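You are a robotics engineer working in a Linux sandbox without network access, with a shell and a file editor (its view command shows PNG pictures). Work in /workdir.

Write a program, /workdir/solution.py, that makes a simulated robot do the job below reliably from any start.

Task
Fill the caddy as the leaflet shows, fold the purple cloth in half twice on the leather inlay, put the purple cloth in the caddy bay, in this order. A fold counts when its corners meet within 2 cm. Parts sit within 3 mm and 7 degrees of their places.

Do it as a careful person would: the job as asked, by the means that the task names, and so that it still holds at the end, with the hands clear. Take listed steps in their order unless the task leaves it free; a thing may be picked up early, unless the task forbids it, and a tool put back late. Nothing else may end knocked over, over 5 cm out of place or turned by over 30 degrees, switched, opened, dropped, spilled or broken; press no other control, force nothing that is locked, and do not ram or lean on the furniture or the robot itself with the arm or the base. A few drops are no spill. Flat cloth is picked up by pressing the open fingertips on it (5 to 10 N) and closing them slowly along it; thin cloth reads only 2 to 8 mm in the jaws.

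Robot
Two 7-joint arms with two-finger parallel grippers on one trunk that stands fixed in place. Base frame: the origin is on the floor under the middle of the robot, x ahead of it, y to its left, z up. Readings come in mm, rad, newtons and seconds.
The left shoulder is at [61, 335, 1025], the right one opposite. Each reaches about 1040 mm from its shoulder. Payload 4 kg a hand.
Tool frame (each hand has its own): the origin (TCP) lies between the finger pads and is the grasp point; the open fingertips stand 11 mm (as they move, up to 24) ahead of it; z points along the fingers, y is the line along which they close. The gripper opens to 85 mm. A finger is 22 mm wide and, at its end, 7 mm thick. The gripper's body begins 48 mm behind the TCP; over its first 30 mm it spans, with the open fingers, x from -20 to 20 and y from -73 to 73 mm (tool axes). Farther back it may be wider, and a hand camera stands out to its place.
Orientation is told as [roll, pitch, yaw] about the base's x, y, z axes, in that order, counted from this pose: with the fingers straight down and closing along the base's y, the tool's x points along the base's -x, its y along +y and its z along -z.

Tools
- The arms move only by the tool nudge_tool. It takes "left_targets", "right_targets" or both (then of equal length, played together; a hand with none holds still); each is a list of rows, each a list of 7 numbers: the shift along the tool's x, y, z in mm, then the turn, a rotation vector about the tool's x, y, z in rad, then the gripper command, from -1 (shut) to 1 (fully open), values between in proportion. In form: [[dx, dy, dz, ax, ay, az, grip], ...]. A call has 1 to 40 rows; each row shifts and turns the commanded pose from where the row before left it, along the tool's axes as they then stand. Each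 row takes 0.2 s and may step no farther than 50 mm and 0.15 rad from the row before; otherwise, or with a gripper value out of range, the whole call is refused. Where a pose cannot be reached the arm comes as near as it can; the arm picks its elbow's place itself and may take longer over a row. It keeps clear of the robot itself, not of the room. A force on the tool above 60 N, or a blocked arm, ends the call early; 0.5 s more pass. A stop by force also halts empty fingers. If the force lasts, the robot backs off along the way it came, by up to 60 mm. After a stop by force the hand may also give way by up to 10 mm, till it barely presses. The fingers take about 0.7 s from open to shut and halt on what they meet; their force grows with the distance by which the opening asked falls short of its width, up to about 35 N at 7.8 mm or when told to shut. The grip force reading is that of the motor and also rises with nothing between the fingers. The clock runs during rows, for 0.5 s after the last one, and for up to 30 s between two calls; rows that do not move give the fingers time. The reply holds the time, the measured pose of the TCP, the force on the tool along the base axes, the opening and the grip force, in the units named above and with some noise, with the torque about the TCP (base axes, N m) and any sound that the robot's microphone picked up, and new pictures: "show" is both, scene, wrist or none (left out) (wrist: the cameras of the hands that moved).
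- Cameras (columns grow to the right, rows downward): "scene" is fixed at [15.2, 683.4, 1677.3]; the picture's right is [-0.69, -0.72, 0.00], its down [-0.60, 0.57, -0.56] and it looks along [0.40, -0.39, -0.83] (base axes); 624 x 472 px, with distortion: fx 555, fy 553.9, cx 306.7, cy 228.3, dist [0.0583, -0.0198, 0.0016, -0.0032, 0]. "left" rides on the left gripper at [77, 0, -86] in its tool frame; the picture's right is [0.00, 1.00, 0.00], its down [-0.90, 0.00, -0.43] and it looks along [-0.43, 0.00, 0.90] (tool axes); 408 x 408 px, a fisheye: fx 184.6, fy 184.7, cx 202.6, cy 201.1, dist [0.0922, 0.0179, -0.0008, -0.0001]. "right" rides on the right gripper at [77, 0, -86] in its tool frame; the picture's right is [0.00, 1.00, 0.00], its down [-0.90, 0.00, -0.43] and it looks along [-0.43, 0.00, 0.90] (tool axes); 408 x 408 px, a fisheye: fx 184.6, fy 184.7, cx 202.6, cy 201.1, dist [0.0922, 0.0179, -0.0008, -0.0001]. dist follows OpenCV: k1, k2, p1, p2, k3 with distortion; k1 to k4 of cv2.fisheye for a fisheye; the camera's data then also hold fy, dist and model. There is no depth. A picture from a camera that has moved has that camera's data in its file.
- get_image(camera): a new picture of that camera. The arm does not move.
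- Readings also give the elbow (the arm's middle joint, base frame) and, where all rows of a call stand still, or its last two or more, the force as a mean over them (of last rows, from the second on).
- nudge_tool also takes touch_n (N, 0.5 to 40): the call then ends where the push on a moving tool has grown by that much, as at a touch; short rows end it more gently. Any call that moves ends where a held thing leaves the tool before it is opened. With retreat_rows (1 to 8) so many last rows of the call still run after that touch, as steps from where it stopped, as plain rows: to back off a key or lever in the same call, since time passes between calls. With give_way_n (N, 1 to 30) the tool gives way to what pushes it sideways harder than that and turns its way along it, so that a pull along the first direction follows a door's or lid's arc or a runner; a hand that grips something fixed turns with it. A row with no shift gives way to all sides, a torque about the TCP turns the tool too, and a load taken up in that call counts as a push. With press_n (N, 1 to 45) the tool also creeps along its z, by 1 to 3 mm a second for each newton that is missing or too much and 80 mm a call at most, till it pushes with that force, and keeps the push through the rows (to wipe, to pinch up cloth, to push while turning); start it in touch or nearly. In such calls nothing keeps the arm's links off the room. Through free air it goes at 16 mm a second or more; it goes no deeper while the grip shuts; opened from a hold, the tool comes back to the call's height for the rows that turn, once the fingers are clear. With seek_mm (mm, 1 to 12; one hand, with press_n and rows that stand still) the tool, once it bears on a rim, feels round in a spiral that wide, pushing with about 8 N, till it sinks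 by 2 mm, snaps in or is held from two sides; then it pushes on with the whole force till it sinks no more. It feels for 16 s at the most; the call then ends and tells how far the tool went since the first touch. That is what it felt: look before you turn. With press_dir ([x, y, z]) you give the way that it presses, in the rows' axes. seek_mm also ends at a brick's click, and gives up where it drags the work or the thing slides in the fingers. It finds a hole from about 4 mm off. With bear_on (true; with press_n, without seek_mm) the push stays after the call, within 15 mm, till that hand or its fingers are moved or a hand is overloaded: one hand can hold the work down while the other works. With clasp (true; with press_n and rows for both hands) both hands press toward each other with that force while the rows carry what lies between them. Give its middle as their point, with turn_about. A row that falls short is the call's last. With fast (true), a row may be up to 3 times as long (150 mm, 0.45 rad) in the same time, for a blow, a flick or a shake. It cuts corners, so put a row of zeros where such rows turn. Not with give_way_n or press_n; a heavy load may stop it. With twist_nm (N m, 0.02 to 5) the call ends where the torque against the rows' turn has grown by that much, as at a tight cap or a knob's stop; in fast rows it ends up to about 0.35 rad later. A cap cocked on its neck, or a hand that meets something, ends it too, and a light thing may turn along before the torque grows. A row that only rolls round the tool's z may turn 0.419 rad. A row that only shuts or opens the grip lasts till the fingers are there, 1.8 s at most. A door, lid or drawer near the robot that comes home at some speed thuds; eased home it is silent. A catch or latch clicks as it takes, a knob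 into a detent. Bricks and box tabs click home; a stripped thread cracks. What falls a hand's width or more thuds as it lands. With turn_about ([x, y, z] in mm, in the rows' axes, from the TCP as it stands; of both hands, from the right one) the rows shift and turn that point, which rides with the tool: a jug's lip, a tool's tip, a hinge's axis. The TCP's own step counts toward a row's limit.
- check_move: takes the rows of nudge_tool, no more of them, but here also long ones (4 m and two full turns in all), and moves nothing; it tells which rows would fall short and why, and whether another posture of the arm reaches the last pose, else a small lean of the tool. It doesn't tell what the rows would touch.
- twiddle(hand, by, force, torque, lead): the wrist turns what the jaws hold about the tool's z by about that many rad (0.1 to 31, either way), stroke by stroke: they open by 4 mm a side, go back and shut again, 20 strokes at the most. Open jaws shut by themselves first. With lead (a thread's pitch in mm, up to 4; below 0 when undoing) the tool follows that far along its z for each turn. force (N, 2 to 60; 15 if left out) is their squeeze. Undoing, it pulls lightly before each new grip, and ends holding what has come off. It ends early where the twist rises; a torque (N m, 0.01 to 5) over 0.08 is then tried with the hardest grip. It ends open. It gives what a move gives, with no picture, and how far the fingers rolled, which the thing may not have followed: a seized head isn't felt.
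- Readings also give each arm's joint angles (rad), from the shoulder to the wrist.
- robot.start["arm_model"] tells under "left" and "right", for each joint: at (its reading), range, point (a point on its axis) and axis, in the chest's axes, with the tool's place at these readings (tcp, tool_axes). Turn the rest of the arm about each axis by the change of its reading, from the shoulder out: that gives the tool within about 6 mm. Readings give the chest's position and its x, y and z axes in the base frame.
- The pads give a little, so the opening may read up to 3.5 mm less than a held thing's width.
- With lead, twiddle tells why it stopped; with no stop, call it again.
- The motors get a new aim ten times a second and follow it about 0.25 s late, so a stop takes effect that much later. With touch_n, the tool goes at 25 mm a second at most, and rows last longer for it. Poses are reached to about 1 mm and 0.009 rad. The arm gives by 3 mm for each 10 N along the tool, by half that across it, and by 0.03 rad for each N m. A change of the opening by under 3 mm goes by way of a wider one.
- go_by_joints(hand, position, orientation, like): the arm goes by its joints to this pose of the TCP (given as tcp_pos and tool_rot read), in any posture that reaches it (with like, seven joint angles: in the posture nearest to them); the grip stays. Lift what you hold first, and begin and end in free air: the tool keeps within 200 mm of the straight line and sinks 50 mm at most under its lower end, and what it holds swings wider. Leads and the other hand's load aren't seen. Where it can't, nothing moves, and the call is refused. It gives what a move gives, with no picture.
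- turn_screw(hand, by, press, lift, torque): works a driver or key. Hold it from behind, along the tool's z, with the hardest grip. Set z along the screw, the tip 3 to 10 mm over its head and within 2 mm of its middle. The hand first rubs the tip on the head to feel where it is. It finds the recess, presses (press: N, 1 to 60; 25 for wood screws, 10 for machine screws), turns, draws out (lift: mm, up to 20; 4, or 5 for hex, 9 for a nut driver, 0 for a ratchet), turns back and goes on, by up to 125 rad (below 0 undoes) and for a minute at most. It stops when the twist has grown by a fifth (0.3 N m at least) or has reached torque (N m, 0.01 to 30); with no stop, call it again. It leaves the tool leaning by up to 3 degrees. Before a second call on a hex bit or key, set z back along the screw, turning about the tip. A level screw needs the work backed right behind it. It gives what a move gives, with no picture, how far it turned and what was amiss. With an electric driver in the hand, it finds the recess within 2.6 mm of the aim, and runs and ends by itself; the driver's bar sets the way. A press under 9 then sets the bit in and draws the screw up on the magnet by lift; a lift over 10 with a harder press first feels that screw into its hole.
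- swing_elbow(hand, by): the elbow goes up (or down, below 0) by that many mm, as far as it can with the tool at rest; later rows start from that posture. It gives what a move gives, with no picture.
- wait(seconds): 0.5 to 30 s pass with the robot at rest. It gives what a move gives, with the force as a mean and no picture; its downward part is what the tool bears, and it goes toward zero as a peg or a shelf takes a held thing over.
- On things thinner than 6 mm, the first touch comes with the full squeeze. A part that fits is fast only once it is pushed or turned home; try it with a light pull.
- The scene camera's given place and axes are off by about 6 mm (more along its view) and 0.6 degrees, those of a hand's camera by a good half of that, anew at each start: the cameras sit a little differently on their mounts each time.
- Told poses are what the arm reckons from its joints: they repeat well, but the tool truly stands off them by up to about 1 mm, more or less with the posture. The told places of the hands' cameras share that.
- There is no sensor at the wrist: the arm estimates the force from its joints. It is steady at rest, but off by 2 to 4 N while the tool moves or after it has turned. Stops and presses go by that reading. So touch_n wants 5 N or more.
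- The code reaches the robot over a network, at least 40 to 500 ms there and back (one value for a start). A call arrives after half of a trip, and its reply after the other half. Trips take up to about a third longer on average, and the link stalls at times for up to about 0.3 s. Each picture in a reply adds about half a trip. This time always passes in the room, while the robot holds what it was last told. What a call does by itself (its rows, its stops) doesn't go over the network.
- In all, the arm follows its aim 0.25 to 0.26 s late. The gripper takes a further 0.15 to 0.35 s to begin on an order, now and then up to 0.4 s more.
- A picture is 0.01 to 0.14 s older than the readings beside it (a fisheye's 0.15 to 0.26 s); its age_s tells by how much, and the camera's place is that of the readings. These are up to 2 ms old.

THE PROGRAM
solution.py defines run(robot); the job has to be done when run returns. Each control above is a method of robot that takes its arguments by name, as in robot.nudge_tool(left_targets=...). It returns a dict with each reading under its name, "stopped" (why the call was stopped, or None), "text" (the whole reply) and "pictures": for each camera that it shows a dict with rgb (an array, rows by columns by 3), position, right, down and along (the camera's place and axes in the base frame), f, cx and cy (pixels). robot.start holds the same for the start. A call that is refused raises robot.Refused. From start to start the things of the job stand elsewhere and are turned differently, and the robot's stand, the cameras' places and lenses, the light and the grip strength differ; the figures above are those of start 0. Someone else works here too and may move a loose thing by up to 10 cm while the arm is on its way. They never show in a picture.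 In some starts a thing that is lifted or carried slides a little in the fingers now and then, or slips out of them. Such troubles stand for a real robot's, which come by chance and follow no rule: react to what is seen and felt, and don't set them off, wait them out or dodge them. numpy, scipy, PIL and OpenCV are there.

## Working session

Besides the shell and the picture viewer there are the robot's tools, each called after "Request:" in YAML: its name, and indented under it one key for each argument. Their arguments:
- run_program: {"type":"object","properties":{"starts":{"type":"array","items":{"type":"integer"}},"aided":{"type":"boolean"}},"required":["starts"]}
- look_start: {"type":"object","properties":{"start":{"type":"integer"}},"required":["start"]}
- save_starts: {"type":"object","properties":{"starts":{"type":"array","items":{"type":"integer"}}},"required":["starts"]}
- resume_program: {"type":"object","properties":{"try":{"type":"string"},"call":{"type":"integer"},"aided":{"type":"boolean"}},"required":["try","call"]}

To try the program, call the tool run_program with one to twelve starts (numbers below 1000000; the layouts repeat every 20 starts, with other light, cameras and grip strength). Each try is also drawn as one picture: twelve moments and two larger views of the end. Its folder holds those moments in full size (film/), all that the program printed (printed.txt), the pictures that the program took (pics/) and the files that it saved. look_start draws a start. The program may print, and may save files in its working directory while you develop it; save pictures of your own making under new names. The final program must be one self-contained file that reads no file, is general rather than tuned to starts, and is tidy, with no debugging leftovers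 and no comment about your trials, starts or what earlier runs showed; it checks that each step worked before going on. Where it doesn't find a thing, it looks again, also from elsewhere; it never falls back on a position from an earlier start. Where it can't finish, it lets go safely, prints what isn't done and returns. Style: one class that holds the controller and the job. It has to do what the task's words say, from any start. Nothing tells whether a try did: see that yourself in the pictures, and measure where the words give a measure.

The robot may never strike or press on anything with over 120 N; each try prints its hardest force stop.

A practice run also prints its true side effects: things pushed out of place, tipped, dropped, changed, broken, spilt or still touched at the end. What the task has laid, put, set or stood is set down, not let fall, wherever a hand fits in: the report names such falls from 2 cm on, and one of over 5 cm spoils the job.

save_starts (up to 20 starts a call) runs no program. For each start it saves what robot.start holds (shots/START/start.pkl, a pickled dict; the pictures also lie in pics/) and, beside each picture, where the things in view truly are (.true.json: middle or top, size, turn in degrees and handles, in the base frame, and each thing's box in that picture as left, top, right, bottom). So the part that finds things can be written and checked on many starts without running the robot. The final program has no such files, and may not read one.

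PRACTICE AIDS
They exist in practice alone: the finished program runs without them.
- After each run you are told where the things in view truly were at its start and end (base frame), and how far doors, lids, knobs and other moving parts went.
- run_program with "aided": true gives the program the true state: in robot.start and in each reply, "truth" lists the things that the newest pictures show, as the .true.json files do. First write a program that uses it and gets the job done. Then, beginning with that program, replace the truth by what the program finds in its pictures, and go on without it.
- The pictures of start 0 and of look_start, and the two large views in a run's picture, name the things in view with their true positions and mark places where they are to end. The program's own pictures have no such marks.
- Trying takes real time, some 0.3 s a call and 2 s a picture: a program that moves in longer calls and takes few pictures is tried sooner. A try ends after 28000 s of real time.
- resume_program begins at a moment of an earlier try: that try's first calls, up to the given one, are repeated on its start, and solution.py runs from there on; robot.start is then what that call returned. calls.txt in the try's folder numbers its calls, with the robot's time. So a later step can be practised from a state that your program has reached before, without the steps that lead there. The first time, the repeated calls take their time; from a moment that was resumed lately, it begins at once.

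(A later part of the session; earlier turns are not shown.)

```bash
cd /workdir; ls; ls src dev; wc -l src/*; cat mk.sh; cat src/f_cloth.py
```

```text
dev
final_097.py
mk.sh
pics
runs
shots
solution.py
src
src_040
src_086
src_093
src_096
start0
v
dev:
all.py
base.py
base2.py
cam.py
cl.py
cn.sh
dg.sh
e1.py
e10.py
e11.py
e12.py
e13.py
e14.py
e15.py
e16.py
e17.py
e18.py
e19.py
e2.py
e20.py
e21.py
e22.py
e23.py
e3.py
e4.py
e5.py
e6.py
e7.py
e8.py
e9.py
ed.py
h1.py
hs.py
lastpics.py
lib.py
m0.py
m1.py
m10.py
m11.py
m12.py
m13.py
m14.py
m15.py
m16.py
m17.py
m18.py
m19.py
m2.py
m20.py
m21.py
m22.py
m23.py
m24.py
m25.py
m26.py
m27.py
m28.py
m29.py
m3.py
m30.py
m31.py
m32.py
m33.py
m34.py
m35.py
m36.py
m4.py
m5.py
m6.py
m7.py
m8.py
m9.py
nn.sh
p1.py
pick.py
queue.txt
shape.py
sheet.py
show.py
slides.py
strips.py
t1.py
t10.py
t11.py
t12.py
t13.py
t14.py
t15.py
t16.py
t17.py
t18.py
t19.py
t2.py
t20.py
t21.py
t22.py
t23.py
t24.py
t25.py
t26.py
t27.py
t28.py
t29.py
t3.py
t30.py
t31.py
t32.py
t33.py
t34.py
t35.py
t36.py
t37.py
t38.py
t39.py
t4.py
t40.py
t41.py
t42.py
t43.py
t44.py
t5.py
t6.py
t7.py
t8.py
t9.py
wrap.py

src:
a_head.py
b_geom.py
c_view.py
c_wparts.py
c_xcloth.py
d_ctl.py
e_parts.py
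f_cloth.py
  100 src/a_head.py
  111 src/b_geom.py
  230 src/c_view.py
  112 src/c_wparts.py
   70 src/c_xcloth.py
  152 src/d_ctl.py
  305 src/e_parts.py
  273 src/f_cloth.py
 1353 total
#!/bin/bash
# mk.sh [devmain [run call]...]
cd /workdir; if [ -n "$1" ]; then cat src/[a-z]_*.py dev/wrap.py dev/$1.py > solution.py; else cat src/[a-z]_*.py > solution.py; fi
if [ -n "$2" ]; then shift; python - "$@" >> solution.py <<'P'
import sys,pickle,base64,os
a=sys.argv[1:]; S=[]
for r,n in zip(a[::2],a[1::2]):
    S.append((base64.b64encode(pickle.load(open('runs/'+r+'/snap.pkl','rb'))[int(n)]),int(n)))
print('\nSTATE=%r'%S)
P
fi
python -c "import ast;ast.parse(open('solution.py').read())"; python -m pyflakes solution.py 2>/dev/null | head

    # ------------------------------------------------------------ folding the cloth

    def look_at_cloth(self, near=None, z=TABLE_Z + 3):
        """Measures the cloth from straight above; without a guess of its place, from high over the inlay first."""
        for _ in range(4):
            middle, height = (self.inlay[:3], 1000) if near is None else (near[:3], 900)
            self.cloth = find_cloth(self.look(camera_over(middle, height, [0, 0, 0])), middle, z)
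            near = self.cloth and self.cloth.corners.mean(0)
            if self.cloth and height == 900 and norm((near - middle)[:2]) < 25:
                return self.cloth
        raise Trouble('the cloth is not in sight')

    def grip_poses(self, hand, grip, spots, opening=0.0):
        """A hand's poses while the middle of the pinched line is at the spots [x, y, z, way, roll]."""
        spots = np.atleast_2d(spots)
        points = spots[:, :3] + grip.across * toward(spots[:, 3] + 90)
        outward = grip.camera * np.sign(grip.across)
        headings = spots[:, 3] + 90 * outward
        headings += self.facing(hand, points[0], headings[0]) - headings[0]
        tilts, rolls = np.full(len(spots), -grip.lean * grip.camera), spots[:, 4] * outward
        return tips_at(points, np.c_[headings, tilts, rolls], opening)

    def grip_paths(self, grips, spots):
        return {hand: self.grip_poses(hand, grip, spots) for hand, grip in grips.items()}

    def lay_spots(self, fold, half, change=(0, 0, 0)):
        """The spots of a fold's path, as near to its start as they can be with all of the cloth on the inlay."""
        path = np.array(fold.path, float)
        start = np.insert(np.add(fold.start, change), 2, TABLE_Z + 1).astype(float)
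        covered = placed(start, list(product(path[-1, 0] * np.array([0.2, 1.1]), (-half - 20, half + 20), [0])))
        covered = (covered - self.inlay[:3]) @ yawed(self.inlay[3])
        over = np.clip(covered, 5 - INLAY_SIDE / 2, INLAY_SIDE / 2 - 5) - covered
        start[:2] += (yawed(self.inlay[3]) @ (over.max(0) + over.min(0)))[:2]
        return np.c_[placed(start, path[:, [0, 0, 1]] * [1, 0, 1]), np.full(len(path), start[3]), path[:, 2]]

    def lift_spots(self, pick, lay):
        """The spots from the pinch straight up and over to the start of the path."""
        return np.vstack([pick + [0, 0, 12, 0, 0], np.linspace(np.r_[pick[:2], lay[0, 2], pick[3:]], lay[0], 4)])

    def pinched_line(self, fold, points):
        """The spot halfway between the hands' points, and how far from it they are."""
        line = (points['left'] - points['right'])[:2]
        way = fold.start[2] + wrap(azimuth(line) - 90 - fold.start[2])
        return np.r_[(points['left'] + points['right'])[:2] / 2, TABLE_Z + 4, way, 0], norm(line) / 2

    def plan_grips(self, fold, half, spots):
        """Each hand's grip for the spots, leaning outward no more than its reach asks."""
        grips = {}
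        for hand, side in zip(HANDS, (1, -1)):
            for lean in range(LEAST_LEAN, 36, 5):
                grips[hand] = Grip(side * half, fold.cameras, lean)
                if norm(wrist_of(self.grip_poses(hand, grips[hand], spots)) - self.shoulder[hand]).max() < 690:
                    break
        return grips

    def plan_pinch(self, fold):
        """The spot where the cloth is pinched, and each hand's grip."""
        pick, half = self.pinched_line(fold, pinch_points(self.cloth, fold))
        return pick, self.plan_grips(fold, half, self.lift_spots(pick, self.lay_spots(fold, half)))

    def plan_lay(self, fold, pick, grips):
        """A path for the fold that both arms can follow from where they are."""
        obstacles = self.obstacles(None)
        changes = np.array(list(product((0, -30, 30, 60), (0, -30, 30, -60), (0, -8, 8, -16))))
        for change in changes[norm(changes * [1, 1, 3]).argsort(kind='stable')]:
            lay = self.lay_spots(fold, abs(grips['left'].across), change)
            paths = self.grip_paths(grips, np.vstack([pick, self.lift_spots(pick, lay)[1:], lay[1:]]))
            if min(hand_clearance(path, 24, obstacles).min() for path in paths.values()) > 5 and self.in_reach(paths):
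                return lay
        raise Trouble('the arms cannot lay the cloth down together')

    def rub(self, openings, force):
        """Presses the fingertips on the cloth and slides them slowly to these openings."""
        for _ in range(3):
            counts = {hand: max(1, int(abs(self.opening[hand] - last) / 3.7)) for hand, last in openings.items()}
            rows = np.arange(-5, max(counts.values()) + 1)
            paths = {hand: [np.r_[self.aim[hand], np.interp(row, (0, counts[hand]), (self.opening[hand], last))]
                            for row in rows] for hand, last in openings.items()}
            if self.move(paths, rest=3, press_n=force):
                return
            self.opening.update({hand: self.width(hand) for hand in openings})

    def leave(self, goals, step=20):
        """Takes open hands off the cloth, also where a call ends early because the cloth has left the fingers."""
        return any(self.move({hand: [goal] for hand, goal in goals.items()}, step=step) for _ in range(3))

    def lift_hands(self, hands, by):
        self.leave({hand: raised(self.aim[hand], by) for hand in hands})

    def withdraw(self):
        """Takes both hands up and apart, and the right one out of the way."""
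        apart = 60 * unit((self.aim['left'] - self.aim['right'])[:3] * [1, 1, 0])
        self.move({hand: [np.r_[self.aim[hand][:2] + side * apart[:2], CLEAR_Z + 30, self.aim[hand][3:5], 0]]
                   for hand, side in zip(HANDS, (1, -1))})
        pose = self.aim['right']
        self.go('right', np.r_[min(pose[0], 400), self.inlay[1] - 330, pose[2] + 40, pose[3:]])
        self.ease_arm('right', HOME['right'])

    def hover(self, fold, pick, grips):
        """Brings the hands to a little above their pinches; the right one comes in low, under the left arm."""
        near = self.grip_paths(grips, pick + [0, 0, 45, 0, 0])
        left, right = (np.r_[near[hand][0], fold.opening] for hand in HANDS)
        apart = np.r_[25 * toward(pick[3] + 90), 0, 0, 0, 0]
        self.travel('left', np.r_[(left + apart)[:2], CLEAR_Z, left[3:]])
        self.travel('right', np.r_[min(right[0], 400), self.inlay[1] - 330, CLEAR_Z, right[3:]])
        self.lift_elbow('right')
        self.go('right', np.r_[(right[:2] + self.aim['right'][:2]) / 2, right[2:]], right - apart)
        if not self.move(near):
            raise Trouble('the hands do not get to the cloth')

    def has_cloth(self, hands, least=0.7, most=np.inf):
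        return all(least <= self.width(hand) < most for hand in hands)

    def fingertips(self):
        return {hand: self.pose(hand)[:3] + tip_length(0) * tool_axes(self.pose(hand))[:, 2] for hand in HANDS}

    def cloth_ends(self, pick, bands):
        """For each hand, how far its camera sees the cloth reach behind the pinched line and ahead of it."""
        self.move({hand: [self.aim[hand]] for hand in HANDS}, show='wrist')
        views = View(self.reply, self.mount, self.cast), View(self.reply, np.zeros(7), self.cast, 'right')
        return np.array([seen_ends(view, pick, band) for view, band in zip(views, bands)])

    def pinch(self, fold, pick, grips, strict):
        """Pinches the cloth with both hands; tells whether it sits well in both, and else lets go of it."""
        goals = {hand: self.grip_poses(hand, grip, pick, fold.opening)[0] for hand, grip in grips.items()}
        self.move({hand: [goal] for hand, goal in goals.items()}, step=15, rest=1)
        self.settle(goals)
        bands = np.array([1, -1]) * (grips['left'].across - 12)
        if strict and fold.flaps:
            error = self.cloth_ends(pick, bands) - [outline_ends(self.cloth, pick, band) for band in bands]
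        self.rub(dict.fromkeys(HANDS, 0), 9)
        sound = self.has_cloth(HANDS, most=fold.thickest if strict else 14)
        if sound and strict and fold.flaps:
            sound = self.are_even(self.cloth_ends(pick, bands) - error, fold)
        if not sound:
            self.rub(dict.fromkeys(HANDS, min(fold.opening + 10, FULL_OPENING)), 4)
            self.lift_hands(HANDS, 50)
            if fold.flaps:
                self.draw_flat(fold, pick, bands[0])
        return sound

    def are_even(self, flaps, fold):
        return abs(flaps - fold.flaps).max() < FLAP_LEEWAY

    def draw_flat(self, fold, pick, half):
        """Drags the cloth a little by one half, toward where there is room, which draws the ridges out of it."""
        way = toward(pick[3]) * (1 if pick[0] < self.inlay[0] - 15 else -1)
        spots = pick + np.array([[*(ahead * way + up * UP), 0, 0] for ahead, up in ((70, 35), (70, 0), (120, 0))])
        paths = self.grip_paths(self.plan_grips(fold, half, spots), spots)
        self.move({hand: [np.r_[path[0], 0]] for hand, path in paths.items()}, step=25, rest=2)
        self.move({hand: [path[1]] for hand, path in paths.items()}, step=15)
        self.move({hand: path[[1, 1, 1, 1, 1, 2]] for hand, path in paths.items()}, step=6, press_n=6)
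        self.lift_hands(HANDS, 50)

    def lay(self, fold, grips, lay):
        """Lifts the pinched cloth, lays it down double and lets go."""
        pick, half = self.pinched_line(fold, self.fingertips())
        grips = {hand: grip._replace(across=np.sign(grip.across) * (half - 0.5)) for hand, grip in grips.items()}
        for spots, rest in ((self.lift_spots(pick, lay), 2), (lay[1:], 0)):
            if not self.move(self.grip_paths(grips, spots), step=15, rest=rest) or not self.has_cloth(HANDS, 0.3):
                raise Trouble('the cloth was not laid down')
        self.set_jaws(HANDS, 24)
        for ahead, up, roll in fold.way_out:
            spot = lay[-1] + [*(ahead * toward(lay[-1, 3]) + up * UP), 0, roll]
            self.leave({hand: poses[0] for hand, poses in self.grip_paths(grips, spot).items()}, step=12)

    def check_size(self, size, way):
        if abs(cloth_size(self.cloth, cloth_axis(self.cloth, way)) - size).max() > 30:
            raise Trouble('the cloth does not lie folded in half')

    def fold_cloth(self, usual):
        for attempt, (shift, narrower) in enumerate(ATTEMPTS):
            fold = usual._replace(shift=usual.shift + shift, opening=usual.opening - narrower * bool(usual.flaps))
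            pick, grips = self.plan_pinch(fold)
            self.hover(fold, pick, grips)
            lay = self.plan_lay(fold, pick, grips)
            strict = attempt < len(ATTEMPTS) - 2
            if not has_moved(self.cloth, self.look()) and self.pinch(fold, pick, grips, strict):
                break
            self.withdraw()
            self.look_at_cloth(pick)
        else:
            raise Trouble('the fingers do not get hold of the cloth')
        self.lay(fold, grips, lay)
        self.withdraw()
        self.look_at_cloth(0.75 * lay[-1] + 0.25 * lay[0])
        self.check_size(fold.size, lay[-1, 3])

    # ------------------------------------------------------------ the cloth into the bay

    def lies_in_bay(self):
        border = (self.cloth.border - self.caddy[:3]) @ yawed(self.caddy[3])
        return (abs(border[:, :2] - BAY_MIDDLE) < BAY_SIZE / 2).all()

    def pinch_middle(self, ahead, aside, opening=80, force=9):
        """Pinches the folded cloth near its middle; tells whether the jaws have shut on all of its layers."""
        way = cloth_axis(self.cloth, FOLDS[-1].start[2])
        point = placed(np.r_[self.cloth.corners.mean(0)[:2], TABLE_Z + 8, way], [ahead, aside, 0])
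        goal = tips_at(point, [way, 0, 0], opening)
        self.travel('left', np.r_[raised(goal, 60), opening])
        if has_moved(self.cloth, self.look()):
            return False
        self.go('left', goal, step=15, rest=1)
        self.settle({'left': goal})
        self.rub({'left': 0}, force)
        for roll in (35, -35, 35):
            if self.width('left') > 7:
                self.tip_ridge(np.r_[point[:2], TABLE_Z + 4], way, roll)
        if self.has_cloth(['left'], most=7):
            return True
        self.spread_out()
        return False

    def tip_ridge(self, point, way, roll):
        """Tips over a flat top of the gathered ridge, which holds the jaws apart, and shuts them again."""
        self.move({'left': [np.r_[tips_at(point, [way, 0, 0], 16), 16]]}, step=5, rest=3)
        self.move({'left': [tips_at(point, [way, 0, roll], 16)]}, step=8, rest=1)
        self.set_jaws(['left'], 0, rest=5)
        self.move({'left': [tips_at(point, [way, 0, 0])]}, step=8)

    def spread_out(self):
        """Lets go of the cloth so that the opening fingers smooth the pinch out of it."""
        self.rub({'left': 80}, 5)
        self.lift_hands(['left'], 100)

    def carry_cloth(self, ahead, aside):
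        heading = self.aim['left'][3]
        heading += wrap(self.caddy[3] - heading, 90)
        bay = np.r_[placed(self.caddy, [*BAY_MIDDLE, -HOLE_DEPTH]), heading]
        path = tips_at(placed(bay, np.add(LANDING, [ahead, aside, 0])), [heading, 0, 0])
        self.lift_hands(['left'], 130)
        self.go('left', path[0], step=20, rest=2)
        self.go('left', *path[1:], step=11)
        self.spread_out()

    def stow_cloth(self):
        self.find_holes(self.look(camera_over(placed(self.caddy, [20, 0, 0]), CLEAR_Z + 30, [0, 15, 0])))
        for ahead, aside in CARRY_GRIPS:
            if self.pinch_middle(ahead, aside):
                self.carry_cloth(ahead, aside)
            self.look_at_cloth(self.aim['left'], TABLE_Z + 6)
            if self.lies_in_bay():
                return self.check_size(FOLDS[-1].size, 0)
        raise Trouble('the cloth is not in the bay')

    # ------------------------------------------------------------ the whole job

    def let_go(self):
        """Sets down what the hands still hold and takes them up."""
        holding = [hand for hand in HANDS if self.opening[hand] == 0]
        if holding:
            self.move({hand: [raised(self.aim[hand], TABLE_Z + 25 - self.aim[hand][2])] for hand in holding},
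                      step=10, touch_n=6)
            self.set_jaws(holding, min(FULL_OPENING, 25 + max(map(self.width, holding))))
        self.move({hand: [raised(self.aim[hand], max(0, CLEAR_Z + 30 - self.aim[hand][2]))] for hand in HANDS}, step=25)

    def work(self):
        steps = [('find the inlay and the caddy', self.survey), ('fill the caddy', self.fill_caddy),
                 ('find the cloth', self.look_at_cloth), ('fold the cloth once', lambda: self.fold_cloth(FOLDS[0])),
                 ('fold it again', lambda: self.fold_cloth(FOLDS[1])), ('put it in the bay', self.stow_cloth)]
        try:
            while steps:
                steps[0][1]()
                del steps[0]
            print('The caddy is filled and the folded cloth lies in its bay.')
        except (Trouble, self.robot.Refused) as trouble:
            print(f"Stopped: {trouble}. Not done: {'; '.join(name for name, _ in steps)}.")
        self.let_go()


def run(robot):
    CaddyJob(robot).work()
```

```bash
cd /workdir; cat src/a_head.py; cat src/c_xcloth.py; cat dev/m36.py; cat dev/wrap.py; cat dev/dg.sh; cat dev/p1.py
```

```text
"""Fills the silver care caddy, folds the cloth twice and puts it in the caddy's bay.

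Lengths are in mm and angles in degrees. A pose is [x, y, z, heading, tilt, roll]: the TCP, the way
that the hand camera stands out, how far the camera is raised, and the roll about the heading.
"""
from collections import namedtuple
from contextlib import suppress
from functools import cached_property
from itertools import product
from types import SimpleNamespace

import cv2
import numpy as np
from scipy.optimize import least_squares, minimize
from scipy.spatial.transform import Rotation

HANDS = ('left', 'right')
UP = np.array([0.0, 0.0, 1.0])
CORNERS = np.array([(-1.0, -1, 0), (1, -1, 0), (1, 1, 0), (-1, 1, 0)])

# Robot
UPPER_ARM, FOREARM, HAND_LENGTH, FULL_OPENING = 421.0, 314.0, 309.5, 85.0
EASY_JOINTS = [-0.3, 0.5, -0.6, 1.6, 0.3, 1.15, -0.5]
HOME = {'left': np.array([430.0, 330, 1060, 0, 10, 0]), 'right': np.array([400.0, -520, 1060, 0, 10, 0])}
FINGERS_DOWN = np.diag([1.0, -1.0, -1.0])
CAMERA_PLACE = np.array([77.0, 0.0, -87.0])
CAMERA_TURN = Rotation.from_euler('xyz', [-25.47, 0, 90], degrees=True).as_matrix()

# Things of the job
TABLE_Z, CLEAR_Z = 740.0, 870.0  # with its TCP at CLEAR_Z a hand passes over every part
WORK_MIDDLE, WORK_HALF = np.array([520.0, 150.0, TABLE_Z]), np.array([340.0, 560.0])
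INLAY_SIDE, CLOTH_SIDE = 370.0, 250.0
SIDE_ROOM = 480.0  # the left wrist goes no farther than this to the left of the inlay's middle
LEAFLET_WIDTH, LEAFLET_HEIGHT, LEAFLET_LEAN = 420.0, 265.0, 135.0
CADDY_SIZE, CADDY_HEIGHT, HOLE_DEPTH = np.array([312.0, 194.0]), 27.5, 23.0
BAY_MIDDLE, BAY_SIZE = np.array([-56.5, 0.0]), np.array([182.0, 187.0])

# Each colour ranges from a pale tone to a deep one: redness, blueness and lightness, as in View.tone_of.
# Glossy black takes its hue from what it mirrors.
COLOURS = {
    'white': ((0.0, 0.0, 0.5), (0.1, -0.12, -0.3)), 'black': ((0.05, -0.08, -0.7), (0.1, -0.16, -1.7)),
    'green': ((-0.17, -0.32, -0.4), (-0.45, -0.58, -1.3)), 'blue': ((-0.12, 0.24, -0.4), (-0.3, 0.48, -1.2)),
    'ochre': ((0.25, -0.58, -0.35), (0.3, -1.15, -0.95)), 'yellow': ((0.1, -0.44, 0.25), (0.24, -0.68, -0.55)),
    'brown': ((0.24, -0.3, -0.3), (0.3, -0.45, -1.3)), 'orange': ((0.45, -0.38, -0.4), (0.68, -0.95, -1.0)),
    'red': ((0.56, -0.14, -0.7), (1.05, -0.45, -1.35)), 'glossy': ((0.2, -0.1, -1.25), (0.2, -0.1, -1.7)),
    'brass': ((0.42, -0.4, -0.4), (0.25, -0.9, -0.6))}
TONE_SPREADS = np.array([(0.2, 0.3, 0.2) if name == 'glossy' else (0.08, 0.1, 0.25) for name in COLOURS], np.float32)
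LEAST_STANDING_OUT = np.float32([0.25 * (name == 'white') for name in COLOURS])  # white blends with the tray
ROOM_HUE = np.array([0.2, -0.25])  # redness and blueness of the whole workplace, without a colour cast
CLOTH_GLOW = (0.05, 0.38, 0.0)  # what the cloth adds to the tone of a side that is lit from it

# A part is a stack of cylinders (from, to, radius, colour); its hole is (x, y, radius) on the caddy.
# The parts are listed as the leaflet has them: first the three large ones, then the four small ones.
Part = namedtuple('Part', 'name width height grip_at hole bands')
PARTS = (
    Part('silver dip jar', 48, 50, 46, (123.8, 59.5, 24.2), ((0, 37, 23.7, 'white'), (37, 48.5, 23.7, 'blue'))),
    Part('rinse bottle', 32, 74, 52, (125.8, -61.5, 16.3),
         ((0, 58, 15.7, 'green'), (58, 60, 13.7, 'green'), (60, 74, 8.75, 'black'))),
    Part('polish bottle', 38, 80, 58, (125.8, -3.0, 19.3),
         ((0, 64, 18.5, 'blue'), (64, 66.5, 14.8, 'blue'), (66.5, 79, 11.75, 'white'))),
    Part('rouge stick', 27, 58, 50, (66.1, 65.4, 13.85), ((0, 41, 13, 'red'), (41, 57, 13.1, 'yellow'))),
    Part('wax stick', 19, 60, 50, (66.1, -26.8, 9.9), ((0, 46, 9.2, 'orange'), (46, 59, 9.1, 'black'))),
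    Part('swab tube', 23, 64, 52, (66.1, 17.8, 11.85), ((0, 51, 11.1, 'ochre'), (51, 63, 11.1, 'white'))),
    Part('dusting brush', 19, 72, 60, (66.1, -68.5, 7.8),
         ((0, 38, 6.75, 'glossy'), (38, 51, 7.6, 'brass'), (51, 58, 7.6, 'brown'), (58, 69.5, 8.6, 'brown'))),
)
LABEL_DEPTH = 22.0  # a label may cover so much of the upper end of a part's body

# In a fold both hands pinch the cloth on its middle line, lift it until it hangs double and lay it down along
# a path of (ahead, up, roll). The roll lets the layers leave the fingers with little bend, so that they end level.
# start: where both arms lay it easily, and what is ahead; the left hand is on the left of that way.
# cameras: 1 for outward. shift and skew: of the pinched line from the middle line.
# opening: of the fingers as they come down; only a wide one gathers a lower layer too. thickest: of a sound pinch.
# open_sides: whether each hand is at a side without a crease. insets: how far in from the edge each comes down.
# flaps: how much of a single layer a sound pinch leaves free on each side.
# size: of the folded cloth, along the way and across it. way_out: how the open fingers leave the path's end.
Fold = namedtuple('Fold', 'start cameras shift skew opening thickest open_sides insets flaps size path way_out')
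FOLDS = (
    Fold((340, 200, 0), -1, -0.5, -0.6, 44, 5.5, (1, 1), (8, 9), 106, (CLOTH_SIDE / 2, CLOTH_SIDE),
         ((0, 125, 0), (0, 122, 0), (10, 115, 0), (60, 92, 0), (100, 65, 0), (135, 32, 0), (160, 12, 0), (170, 5, 0)),
         ((0, 25, 0), (0, 70, 0))),
    Fold((445, 290, -95), 1, 1, -1.0, 80, 14, (0, 1), (12, 13), None, (CLOTH_SIDE / 2, CLOTH_SIDE / 2),
         ((0, 111, 15), (0, 101, 15), (16, 89, 20), (58, 74, 35), (95, 52, 50), (120, 26, 50), (140, 11, 50),
          (153, 5, 50)), ((25, 25, -5), (40, 70, -14))),
)
LEAST_LEAN, FLAP_LEEWAY = 10, 7.6
# For each attempt at a pinch: a change of the shift, and how much narrower a single layer is gathered.
ATTEMPTS = ((0, 0), (1, 0), (0, 12), (1, 12), (2, 6), (0, 12), (1, 12), (1, 6))
# The folded cloth hangs from a pinch near its middle. It lands trailing its corners, so that none tucks under.
CARRY_GRIPS = ((10, 12), (10, 8), (10, 15), (10, 5), (10, 12), (10, 8))  # ahead and aside from the cloth's middle
LANDING = ((-16, -58, 125), (-16, -58, 85), (-16, -54, 62), (8, 4, 18), (8, 0, 11))
Grip = namedtuple('Grip', 'across camera lean')  # a hand's place on the middle line, and how it stands there
Sighting = namedtuple('Sighting', 'foot axis score contrast')
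Outline = namedtuple('Outline', 'corners border')  # the cloth from above; its corners go anticlockwise
# How the left hand holds a part when that is upright: its tilt, and its TCP from the part's foot.
Hold = namedtuple('Hold', 'part tilt ahead up')


class Trouble(Exception):
    """A step did not work out."""


# ---------------------------------------------------------------- the cloth

def find_cloth(view, middle, z):
    """The outline of the largest purple patch at the height z, or None without one."""
    grid = level_grid(np.r_[middle[:2], z], 320, 1.0)
    purple = (np.nan_to_num(seen_at([view], 'purple', grid)) > 0.5).astype(np.uint8)
    patches, _ = cv2.findContours(cv2.morphologyEx(purple, cv2.MORPH_OPEN, np.ones((3, 3))),
                                  cv2.RETR_EXTERNAL, cv2.CHAIN_APPROX_NONE)
    patch = max(patches, key=cv2.contourArea, default=None)
    if patch is None or cv2.contourArea(patch) < 2500:
        return None
    border = grid[patch[:, 0, 1], patch[:, 0, 0]]
    yaw = cv2.minAreaRect(border[:, :2].astype(np.float32))[2]
    outward = border @ yawed(yaw) @ CORNERS.T
    weights = np.exp((outward - outward.max(0)) / 1.5)
    return Outline((weights / weights.sum(0)).T @ border, border)


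def cloth_axis(cloth, near):
    """The direction of the cloth's sides that is nearest to an azimuth."""
    sides = cloth.corners - np.roll(cloth.corners, 1, 0)
    direction = azimuth((norm(sides)[:, None] ** 2 * toward(4 * azimuth(sides))).sum(0)) / 4
    return near + wrap(direction - near, 90)


def cloth_size(cloth, direction):
    """Its extent along a direction and across it."""
    return np.ptp(cloth.border @ yawed(direction), axis=0)[:2]


def pinch_points(cloth, fold):
    """Each hand's point on the line that halves the cloth's open sides at a right angle."""
    corners = cloth.corners[(cloth.corners @ toward(cloth_axis(cloth, fold.start[2]) - 90)).argsort()]
    sides = np.array([pair[(pair @ toward(fold.start[2])).argsort()] for pair in (corners[:2], corners[2:])])
    back, front = np.average(sides, 0, fold.open_sides)
    axes = yawed(azimuth(front - back) + fold.skew)
    middle = (front + back) / 2 + fold.shift * axes[:, 0]
    border = (cloth.border - middle) @ axes
    across = border[abs(border[:, 0]) < 22, 1]
    edges = {side: across[side * across > side * across.mean()].mean() for side in (1, -1)}
    return {hand: middle + (edges[side] - side * inset) * axes[:, 1]
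            for hand, side, inset in zip(HANDS, (1, -1), fold.insets)}


def has_moved(cloth, view):
    """Whether the outline fits the picture no better where it is than a little way off."""
    shifts = np.vstack([np.zeros(3), 12 * toward(np.arange(0, 360, 45)), 20 * toward(np.arange(0, 360, 30))])
    border = cloth.border[::4] + shifts[:, None]
    outward = 5 * unit(cloth.border[::4] - cloth.corners.mean(0))
    edge = seen_at([view], 'purple', border - outward) - seen_at([view], 'purple', border + outward)
    fits = np.nansum(edge * (norm(border - view.place) < 300), 1)
    return fits[0] < fits[1:].max() + 5


def seen_ends(view, pick, across):
    """How far the cloth is seen to reach behind the pinched line and ahead of it, in a band across that line."""
    ahead = np.arange(-150.0, 151)
    band = np.array([placed(pick, np.outer(ahead, [1, 0, 0]) + [0, across + aside, -2]) for aside in (-4, 0, 4)])
    blueness = np.nan_to_num(seen_at([view], 'blueness', band), nan=-0.3).mean(0)
    rise = np.convolve(blueness, [1, 1, 1, 0, -1, -1, -1], 'same') * (abs(abs(ahead) - 105) < 40)
    return -ahead[(rise * (ahead < 0)).argmax()], ahead[(rise * (ahead > 0)).argmin()]


def outline_ends(cloth, pick, across):
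    """The same for a measured outline."""
    border = (cloth.border - pick[:3]) @ yawed(pick[3])
    ahead = border[abs(border[:, 1] - across) < 4, 0]
    return -ahead.min() - 0.5, ahead.max() - 0.5
def cycle(j,ahead,turn,force,aside=12,W=80):
    way=cloth_axis(j.cloth,-95); mid=np.r_[j.cloth.corners.mean(0)[:2],TABLE_Z]; I=lambda x:' '.join('%d'%v for v in np.round(x))
    rel=lambda:(tcorners()[[3,0,1,2]]-tcorners().mean(0))@yawed(way)
    D0=rel(); s0=spread(tcorners()); hd=way+turn
    point=placed(np.r_[mid[:2],TABLE_Z+8,way],[ahead,aside,0])
    goal=tips_at(point,[hd,0,0],W)
    j.travel('left',np.r_[raised(goal,60),W]); j.go('left',goal,step=15,rest=1); j.settle({'left':goal})
    RUB0(j,{'left':0},force); w=[j.width('left')]
    j.move({'left':[j.aim['left']]},show='wrist'); n=j.robot.n; P=(rel()-D0)[:,1]; P-=P[:2].mean(); z=None
    if P[2]>-16:
        for roll in (35,-35):
            if j.width('left')>7: j.tip_ridge(np.r_[point[:2],TABLE_Z+4],hd,roll); w.append(j.width('left'))
        if j.width('left')<7:
            j.lift_hands(['left'],130)
            home=np.r_[j.inlay[:2],TABLE_Z,-90]; trail=(ahead-10)*0.7
            path=tips_at(placed(home,np.add(LANDING,[ahead,aside,0])-np.outer([1,1,1,0,0],[trail,0,0])),[turn-90,0,0])
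            j.move({'left':[path[0]]},step=20,rest=2,show='wrist'); z=tcorners()[[3,0,1,2],2]-ftips(j)['left'][2]
            j.move({'left':path[1:]},step=11)
    RUB0(j,{'left':W},5); j.lift_hands(['left'],100); j.look_at_cloth(j.aim['left'])
    way=cloth_axis(j.cloth,-95); D=rel()-D0
    say('CYC %d %d %d | w %s | pin %s | z %s | %.0f>%.0f | al %s | ac %s | top %d #%d'%(ahead,turn,force,' '.join('%.1f'%x for x in w),I(P),'-' if z is None else I(z),s0,spread(tcorners()),I(D[:,0]),I(D[:,1]),T['purple cloth']['top_z']-740,n))
def main(j):
    more=variant()
    spy('are_even',lambda j,o,f,fold:say('    flaps',f.round().astype(int).tolist(),o))
    j.survey(); j.fill_caddy(); j.look_at_cloth(); j.fold_cloth(FOLDS[0]); j.fold_cloth(FOLDS[1])
    for v in more:
        if spread(tcorners())>42: break
        cycle(j,*v)

# ======== development wrapper
import pickle, traceback, inspect
np.set_printoptions(suppress=True, precision=1, linewidth=250)
NOTES=open('notes.txt','w'); LOG=[]; T={}; JOB=[None]; SNAP={}; STATE=None; N0=0
def freeze(j):
    d={k:v for k,v in j.__dict__.items() if k not in('robot','reply','leaflet_points')}
    d['seen']={PARTS.index(p):tuple(v) for p,v in j.seen.items()}; d['waiting']=[PARTS.index(p) for p in j.waiting]
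    d['held']=j.held and (PARTS.index(j.held.part),*j.held[1:])
    d['cloth']=j.cloth and tuple(j.cloth)
    return pickle.dumps(d)
def thaw(j,b):
    import base64
    d=pickle.loads(base64.b64decode(b)); d.pop('leaflet_points',None)
    d['seen']={PARTS[i]:Sighting(*v) for i,v in d.get('seen',{}).items()}; d['waiting']=[PARTS[i] for i in d.get('waiting',[])]
    d['held']=d.get('held') and Hold(PARTS[d['held'][0]],*d['held'][1:])
    d['cloth']=d.get('cloth') and Outline(*d['cloth'])
    j.__dict__.update(d)
    if j.leaflet is not None: j.leaflet_points=leaflet_points(j.leaflet)
    for h in HANDS: j.aim[h]=j.pose(h)
def say(*a): print(*a, file=NOTES, flush=True)
def tfoot(n): return np.array(T[n]['centre'][:2]+[T[n]['foot_top_z'][0]],float)
class Spy:
    def __init__(s,r): s.r=r; s.start=r.start; s.Refused=r.Refused; s.n=0; s.far=0; s.farn=0; s.was=set(); s.note(r.start,'start')
    def note(s,rep,name):
        j=JOB[0]; held=j.held.part.name if j and j.held else None
        for t in rep.get('truth',[]):
            o=T.get(t['name'])
            if o and 'centre' in t and t['name']!=held and t['name'] not in s.was and 'cloth' not in t['name'] and norm(np.array(t['centre'])-o['centre'])>3: say('   MOVED',s.n,rep['t'],t['name'],o['centre'],t['centre'],o.get('yaw'),t.get('yaw'),'tilt',t.get('tilt'),'tcp',rep['left_tcp_pos'])
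            T[t['name']]=t
            if t['name']!=held: s.was.discard(t['name'])
        if held: s.was.add(held)
        if rep.get('pictures') and name!='start':
            st=[f.function for f in inspect.stack()[2:7]]
            r={k:v for k,v in rep.items() if k!='truth'}; r['T']=dict(T); r['n']=s.n; r['held']=held
            LOG.append(('/'.join(x for x in st if x not in('look','f','<listcomp>','g'))[:40],r))
    def __getattr__(s,name):
        def f(**k):
            j=JOB[0]
            if j: SNAP[s.n]=freeze(j)
            s.n+=1
            rep=getattr(s.r,name)(**k)
            if name!='check_move':
                if (rep['stopped'] and 'touch_n' not in k) or ('out of reach' in rep['text'] and name!='swing_elbow'): say('   STOP',s.n,rep['t'],name,(rep['stopped'] or rep['text'][-300:])[:200],rep['left_tcp_pos'])
                if name=='go_by_joints': say('   joints',k['hand'],s.n,rep[k['hand']+'_joint angles'])
                for l in rep['text'].split('\n'):
                    if 'sound' in l or 'heard' in l: say('   SOUND',s.n,l[:150])
                s.note(rep,name)
                if j and j.inlay is not None and rep['left_elbow'][1]-j.inlay[1]>s.far: s.far=rep['left_elbow'][1]-j.inlay[1]; s.farn=s.n
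            return rep
        return f
def spy(name,after):
    old=getattr(CaddyJob,name)
    def g(self,*a,**k):
        try: out=old(self,*a,**k)
        except Trouble as e: say('   TROUBLE in',name,self.robot.n,e); raise
        try: after(self,out,*a,**k)
        except Exception as e: say('   (spy',name,repr(e),')')
        return out
    setattr(CaddyJob,name,g)
def _scan(j,o,**k): say('scan',j.robot.n,' '.join('%s %.2f%s e%.0f'%(p.name[:3],s.score,'L'*int(s.axis[2]<.5),norm((middle_of(p,s)-T[p.name]['centre'])[:2]) if p.name in T else -1) for p,s in j.seen.items()))
def _grasp(j,o,p):
    s=j.seen[p]; say(p.name[:6],j.robot.n,'t%.0f'%j.reply['t'],'score %.2f %.1f'%(s.score,s.contrast),'err',(middle_of(p,s)-T[p.name]['centre']) if p.name in T else '','pose',j.aim['left'][3:5],'hold',np.array(j.held[1:]),'w',j.width('left'),'q',np.array(j.reply['left_joint angles'])[[2,4,5,6]])
spy('scan',_scan); spy('grasp',_grasp)
spy('survey',lambda j,o:say('survey',j.robot.n,j.inlay,j.leaflet,j.caddy,np.round(j.mount*[1,1,1,10,10,10,100],1)))
spy('insert',lambda j,o:say('      in',o,j.robot.n,j.aim['left'][3:5],j.caddy))
spy('set_down',lambda j,o:say('      set down',j.robot.n,j.aim['left']))
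spy('find_holes',lambda j,o,v:say('   find_holes',j.robot.n,j.caddy))
def run(robot):
    j=JOB[0]=CaddyJob(Spy(robot))
    if STATE:
        import base64
        j.which=int(np.argmin([norm(pickle.loads(base64.b64decode(b))['aim']['left'][:3]-robot.start['left_tcp_pos']) for b,n in STATE])); w=j.which
        thaw(j,STATE[w][0]); j.robot.n=STATE[w][1]; j.which=w
    try: main(j)
    except Exception: say(traceback.format_exc()); print(traceback.format_exc()[-100:])
    say('end',j.robot.n,j.reply['t'],'elbow',j.robot.far,j.robot.farn)
    st={k:v for k,v in j.__dict__.items() if k not in('robot','reply','seen','waiting','held','cloth')}
    SNAP[j.robot.n]=freeze(j); pickle.dump(SNAP,open('snap.pkl','wb')); pickle.dump(st,open('state.pkl','wb')); pickle.dump(LOG,open('log.pkl','wb'))

def tcorners(): return np.array(T['purple cloth']['own_corners'])
def spread(C): return max(norm(a-b) for a in C for b in C)
def pairs(C): return np.array([norm(C[i]-C[k]) for i in range(4) for k in range(i)])
def ftips(j): return {h:(j.pose(h)[:3]+tip_length(0)*tool_axes(j.pose(h))[:,2]) for h in HANDS}
def cstate(j):
    C=tcorners(); o=j.cloth
    if norm(C[0]-C[3])>150 and norm(C[0]-C[1])>150: return 'flat %s'%C.mean(0)[:2]
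    if norm(C[0]-C[1])>150:
        D=C@yawed(azimuth(C[0]+C[3]-C[1]-C[2])-90); return 'strip top-bottom L %s R %s len %.0f at %s'%((D[3]-D[0]).round().astype(int),(D[2]-D[1]).round().astype(int),norm(C[3]-C[2]),C.mean(0)[:2].round())
    C=C[np.argsort([1,2,3,0])] if 0 else C[[3,0,1,2]]
    D=(C-C.mean(0))@yawed(cloth_axis(o,-95)); return 'SPREAD %.0f (c3 c0 c1 c2) along %s across %s z %s'%(spread(C),D[:,0].round().astype(int),D[:,1].round().astype(int),(C[:,2]-740).astype(int))
spy('look_at_cloth',lambda j,o,*a:say('cloth',j.robot.n,'size',cloth_size(o,cloth_axis(o,0)).round().astype(int),cstate(j)))
spy('plan_lay',lambda j,o,*a:say('  lay',j.robot.n,o[0,[0,1,3]],'lean',[g.lean for g in a[2].values()],'half %.0f'%a[2]['left'].across))
RUB0=CaddyJob.rub
def _rub(j,o,op,f):
    if f>6 and len(op)==2: pk(j,'pinched')
    elif f>6: say('  rub',j.robot.n,'w',[j.width(h) for h in op])
spy('rub',_rub)
def _pm(j,o,ahead,aside,*a,**k):
    way=cloth_axis(j.cloth,-95); B=(j.cloth.border-j.cloth.corners.mean(0))@yawed(way)-[ahead,aside,0]; y=B[abs(B[:,0])<12,1]
    say('  pinch_middle',o,ahead,aside,a,'edges %.1f %.1f'%(y[y>0].mean(),y[y<0].mean()))
spy('pinch_middle',_pm)
def peek(j,tag,m,way,hands=('left',)):
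    j.move({h:[j.aim[h]] for h in hands},show='wrist'); C=tcorners()
    say('  ',tag,'w',[j.width(h) for h in hands],((C-np.r_[m[:2],740])@yawed(way)).round().astype(int).tolist(),'spread %.0f'%spread(C))
def pk(j,tag,hands=HANDS):
    j.move({h:[j.aim[h]] for h in hands},show='wrist'); C=tcorners(); t=ftips(j)
    way=azimuth(t['left']-t['right'])-90; D=(C-t['right'])@yawed(way)
    say('  pk',tag,j.robot.n,'w',j.width('left'),j.width('right'),'along',D[:,0].round().astype(int),'across',D[:,1].round().astype(int),'d %.0f'%norm(t['left']-t['right']),'tz %.1f %.1f'%(t['left'][2]-740,t['right'][2]-740))

spy('tip_ridge',lambda j,o,*a:say('  tip_ridge',j.robot.n,a[2],'w',j.width('left')))
HM0=has_moved
def has_moved(c,v):
    o=HM0(c,v)
    if o: say('  has_moved!',JOB[0].robot.n,c.corners.mean(0),tcorners().mean(0))
    return o
def layout():
    c=T['purple cloth']['centre'][:2]; return int(np.argmin([norm(np.subtract(c,x)) for x in LAYOUTS]))
LAYOUTS=[[504.0, 230.0], [422.0, 228.0], [503.0, 75.0], [521.0, 229.0], [546.0, 206.0], [580.0, 127.0], [472.0, 251.0], [583.0, 235.0], [422.0, 228.0], [394.0, 142.0], [580.0, 118.0], [494.0, 92.0], [434.0, 97.0], [572.0, 129.0], [583.0, 237.0], [571.0, 279.0], [465.0, 148.0], [622.0, 128.0], [566.0, 131.0], [427.0, 141.0]]
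def index(j): return int(np.argmin(norm(np.array(PRINTS)-j.robot.start['pictures']['scene']['position'])))
def quick(j):
    j.survey()
    for _ in range(4):
        j.seen={p:Sighting(tfoot(p.name),UP,1.0,0.0) for p in j.waiting}
        try:
            for p in [p for p in j.waiting if tfoot(p.name)[1]-j.inlay[1]>-200]: j.stow(p)
            break
        except Trouble: j.recover(); j.look([450,0,1060,0,25,0])
    j.look_at_cloth()
def hp(j,tag,hands=('right',)):
    j.move({h:[j.aim[h]] for h in hands},show='wrist'); C=tcorners()[[3,0,1,2]]; t=ftips(j)
    way=azimuth(t['left']-t['right'])-90; D=(C-t['right'])@yawed(way)
    say('   ',tag,j.robot.n,'w',j.width('left'),j.width('right'),'al',D[:,0].round().astype(int),'ac',D[:,1].round().astype(int),'z',(C[:,2]-740).astype(int))
def cp(j,tag):
    j.move({'left':[j.aim['left']]},show='wrist'); C=tcorners()[[3,0,1,2]]; D=(C-ftips(j)['left'])@yawed(j.aim['left'][3])
    say('   ',tag,j.robot.n,'w',j.width('left'),'al',D[:,0].round().astype(int),'ac',D[:,1].round().astype(int),'z',D[:,2].round().astype(int))
PRINTS= [[297.7, -591.6, 1414.7], [155.2, 216.2, 1815.6], [42.5, -885.1, 1531.8], [189.6, -529.1, 1478.9], [161.8, -795.9, 1706.2], [245.5, -443.6, 1585.2], [38.9, -776.4, 1689.5], [46.1, -22.3, 1760.1], [180.7, -496.2, 1515.9], [246.9, -530.3, 1491.7], [-64.0, -1052.0, 1962.7], [-141.8, -1073.3, 1901.2]]
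def watch():
    hc=CaddyJob.has_cloth; so=CaddyJob.spread_out; lh=CaddyJob.lift_hands
    def has_cloth(j,hands,least=0.7,most=np.inf):
        if least==0.3: hp(j,'hang' if j.aim['left'][2]>820 else 'laid',HANDS)
        return hc(j,hands,least,most)
    def spread_out(j):
        if j.opening['left']==0: cp(j,'cdown')
        so(j)
    def lift_hands(j,hands,by):
        if by==130: cp(j,'c0')
        lh(j,hands,by)
    CaddyJob.has_cloth=has_cloth; CaddyJob.spread_out=spread_out; CaddyJob.lift_hands=lift_hands
def variant():
    import fcntl
    with open('/workdir/dev/queue.txt','r+') as f:
        fcntl.flock(f,fcntl.LOCK_EX); L=f.read().strip().split('\n'); f.seek(0); f.truncate(); f.write('\n'.join(L[1:]+L[:1])+'\n')
    say('VARIANT',L[0]); return eval(L[0].split(' ',1)[1])
#!/bin/bash
# digest of the cloth notes of a run number, in variant order
for R in $(for R in /workdir/runs/$1_*; do echo "$(grep -m1 VARIANT $R/notes.txt | awk '{print $2}') $R"; done | sort -n | awk '{print $NF}'); do echo "== ${R##*start} $(grep -m1 VARIANT $R/notes.txt | cut -c9-)"; grep -E "${2:-TROUBLE|STOP|SOUND|^cloth|^    [a-z]|pk |tip_r|Error|spy}" $R/notes.txt | grep -vE "held thing left|flat|^      " | sed -E 's/\(c3 c0 c1 c2\) //; s/ +/ /g; s/\[ /[/g; s/top-bottom //; s/ len .*//; s/along/al/; s/across/ac/' | cut -c1-130; done
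import re
def sub(f,a,b):
    s=open('/workdir/src/'+f).read(); assert s.count(a)==1,(f,a,s.count(a)); open('/workdir/src/'+f,'w').write(s.replace(a,b))
def between(f,a,b,new):
    s=open('/workdir/src/'+f).read(); i=s.index(a); k=s.index(b,i); open('/workdir/src/'+f,'w').write(s[:i]+new+s[k:])
```

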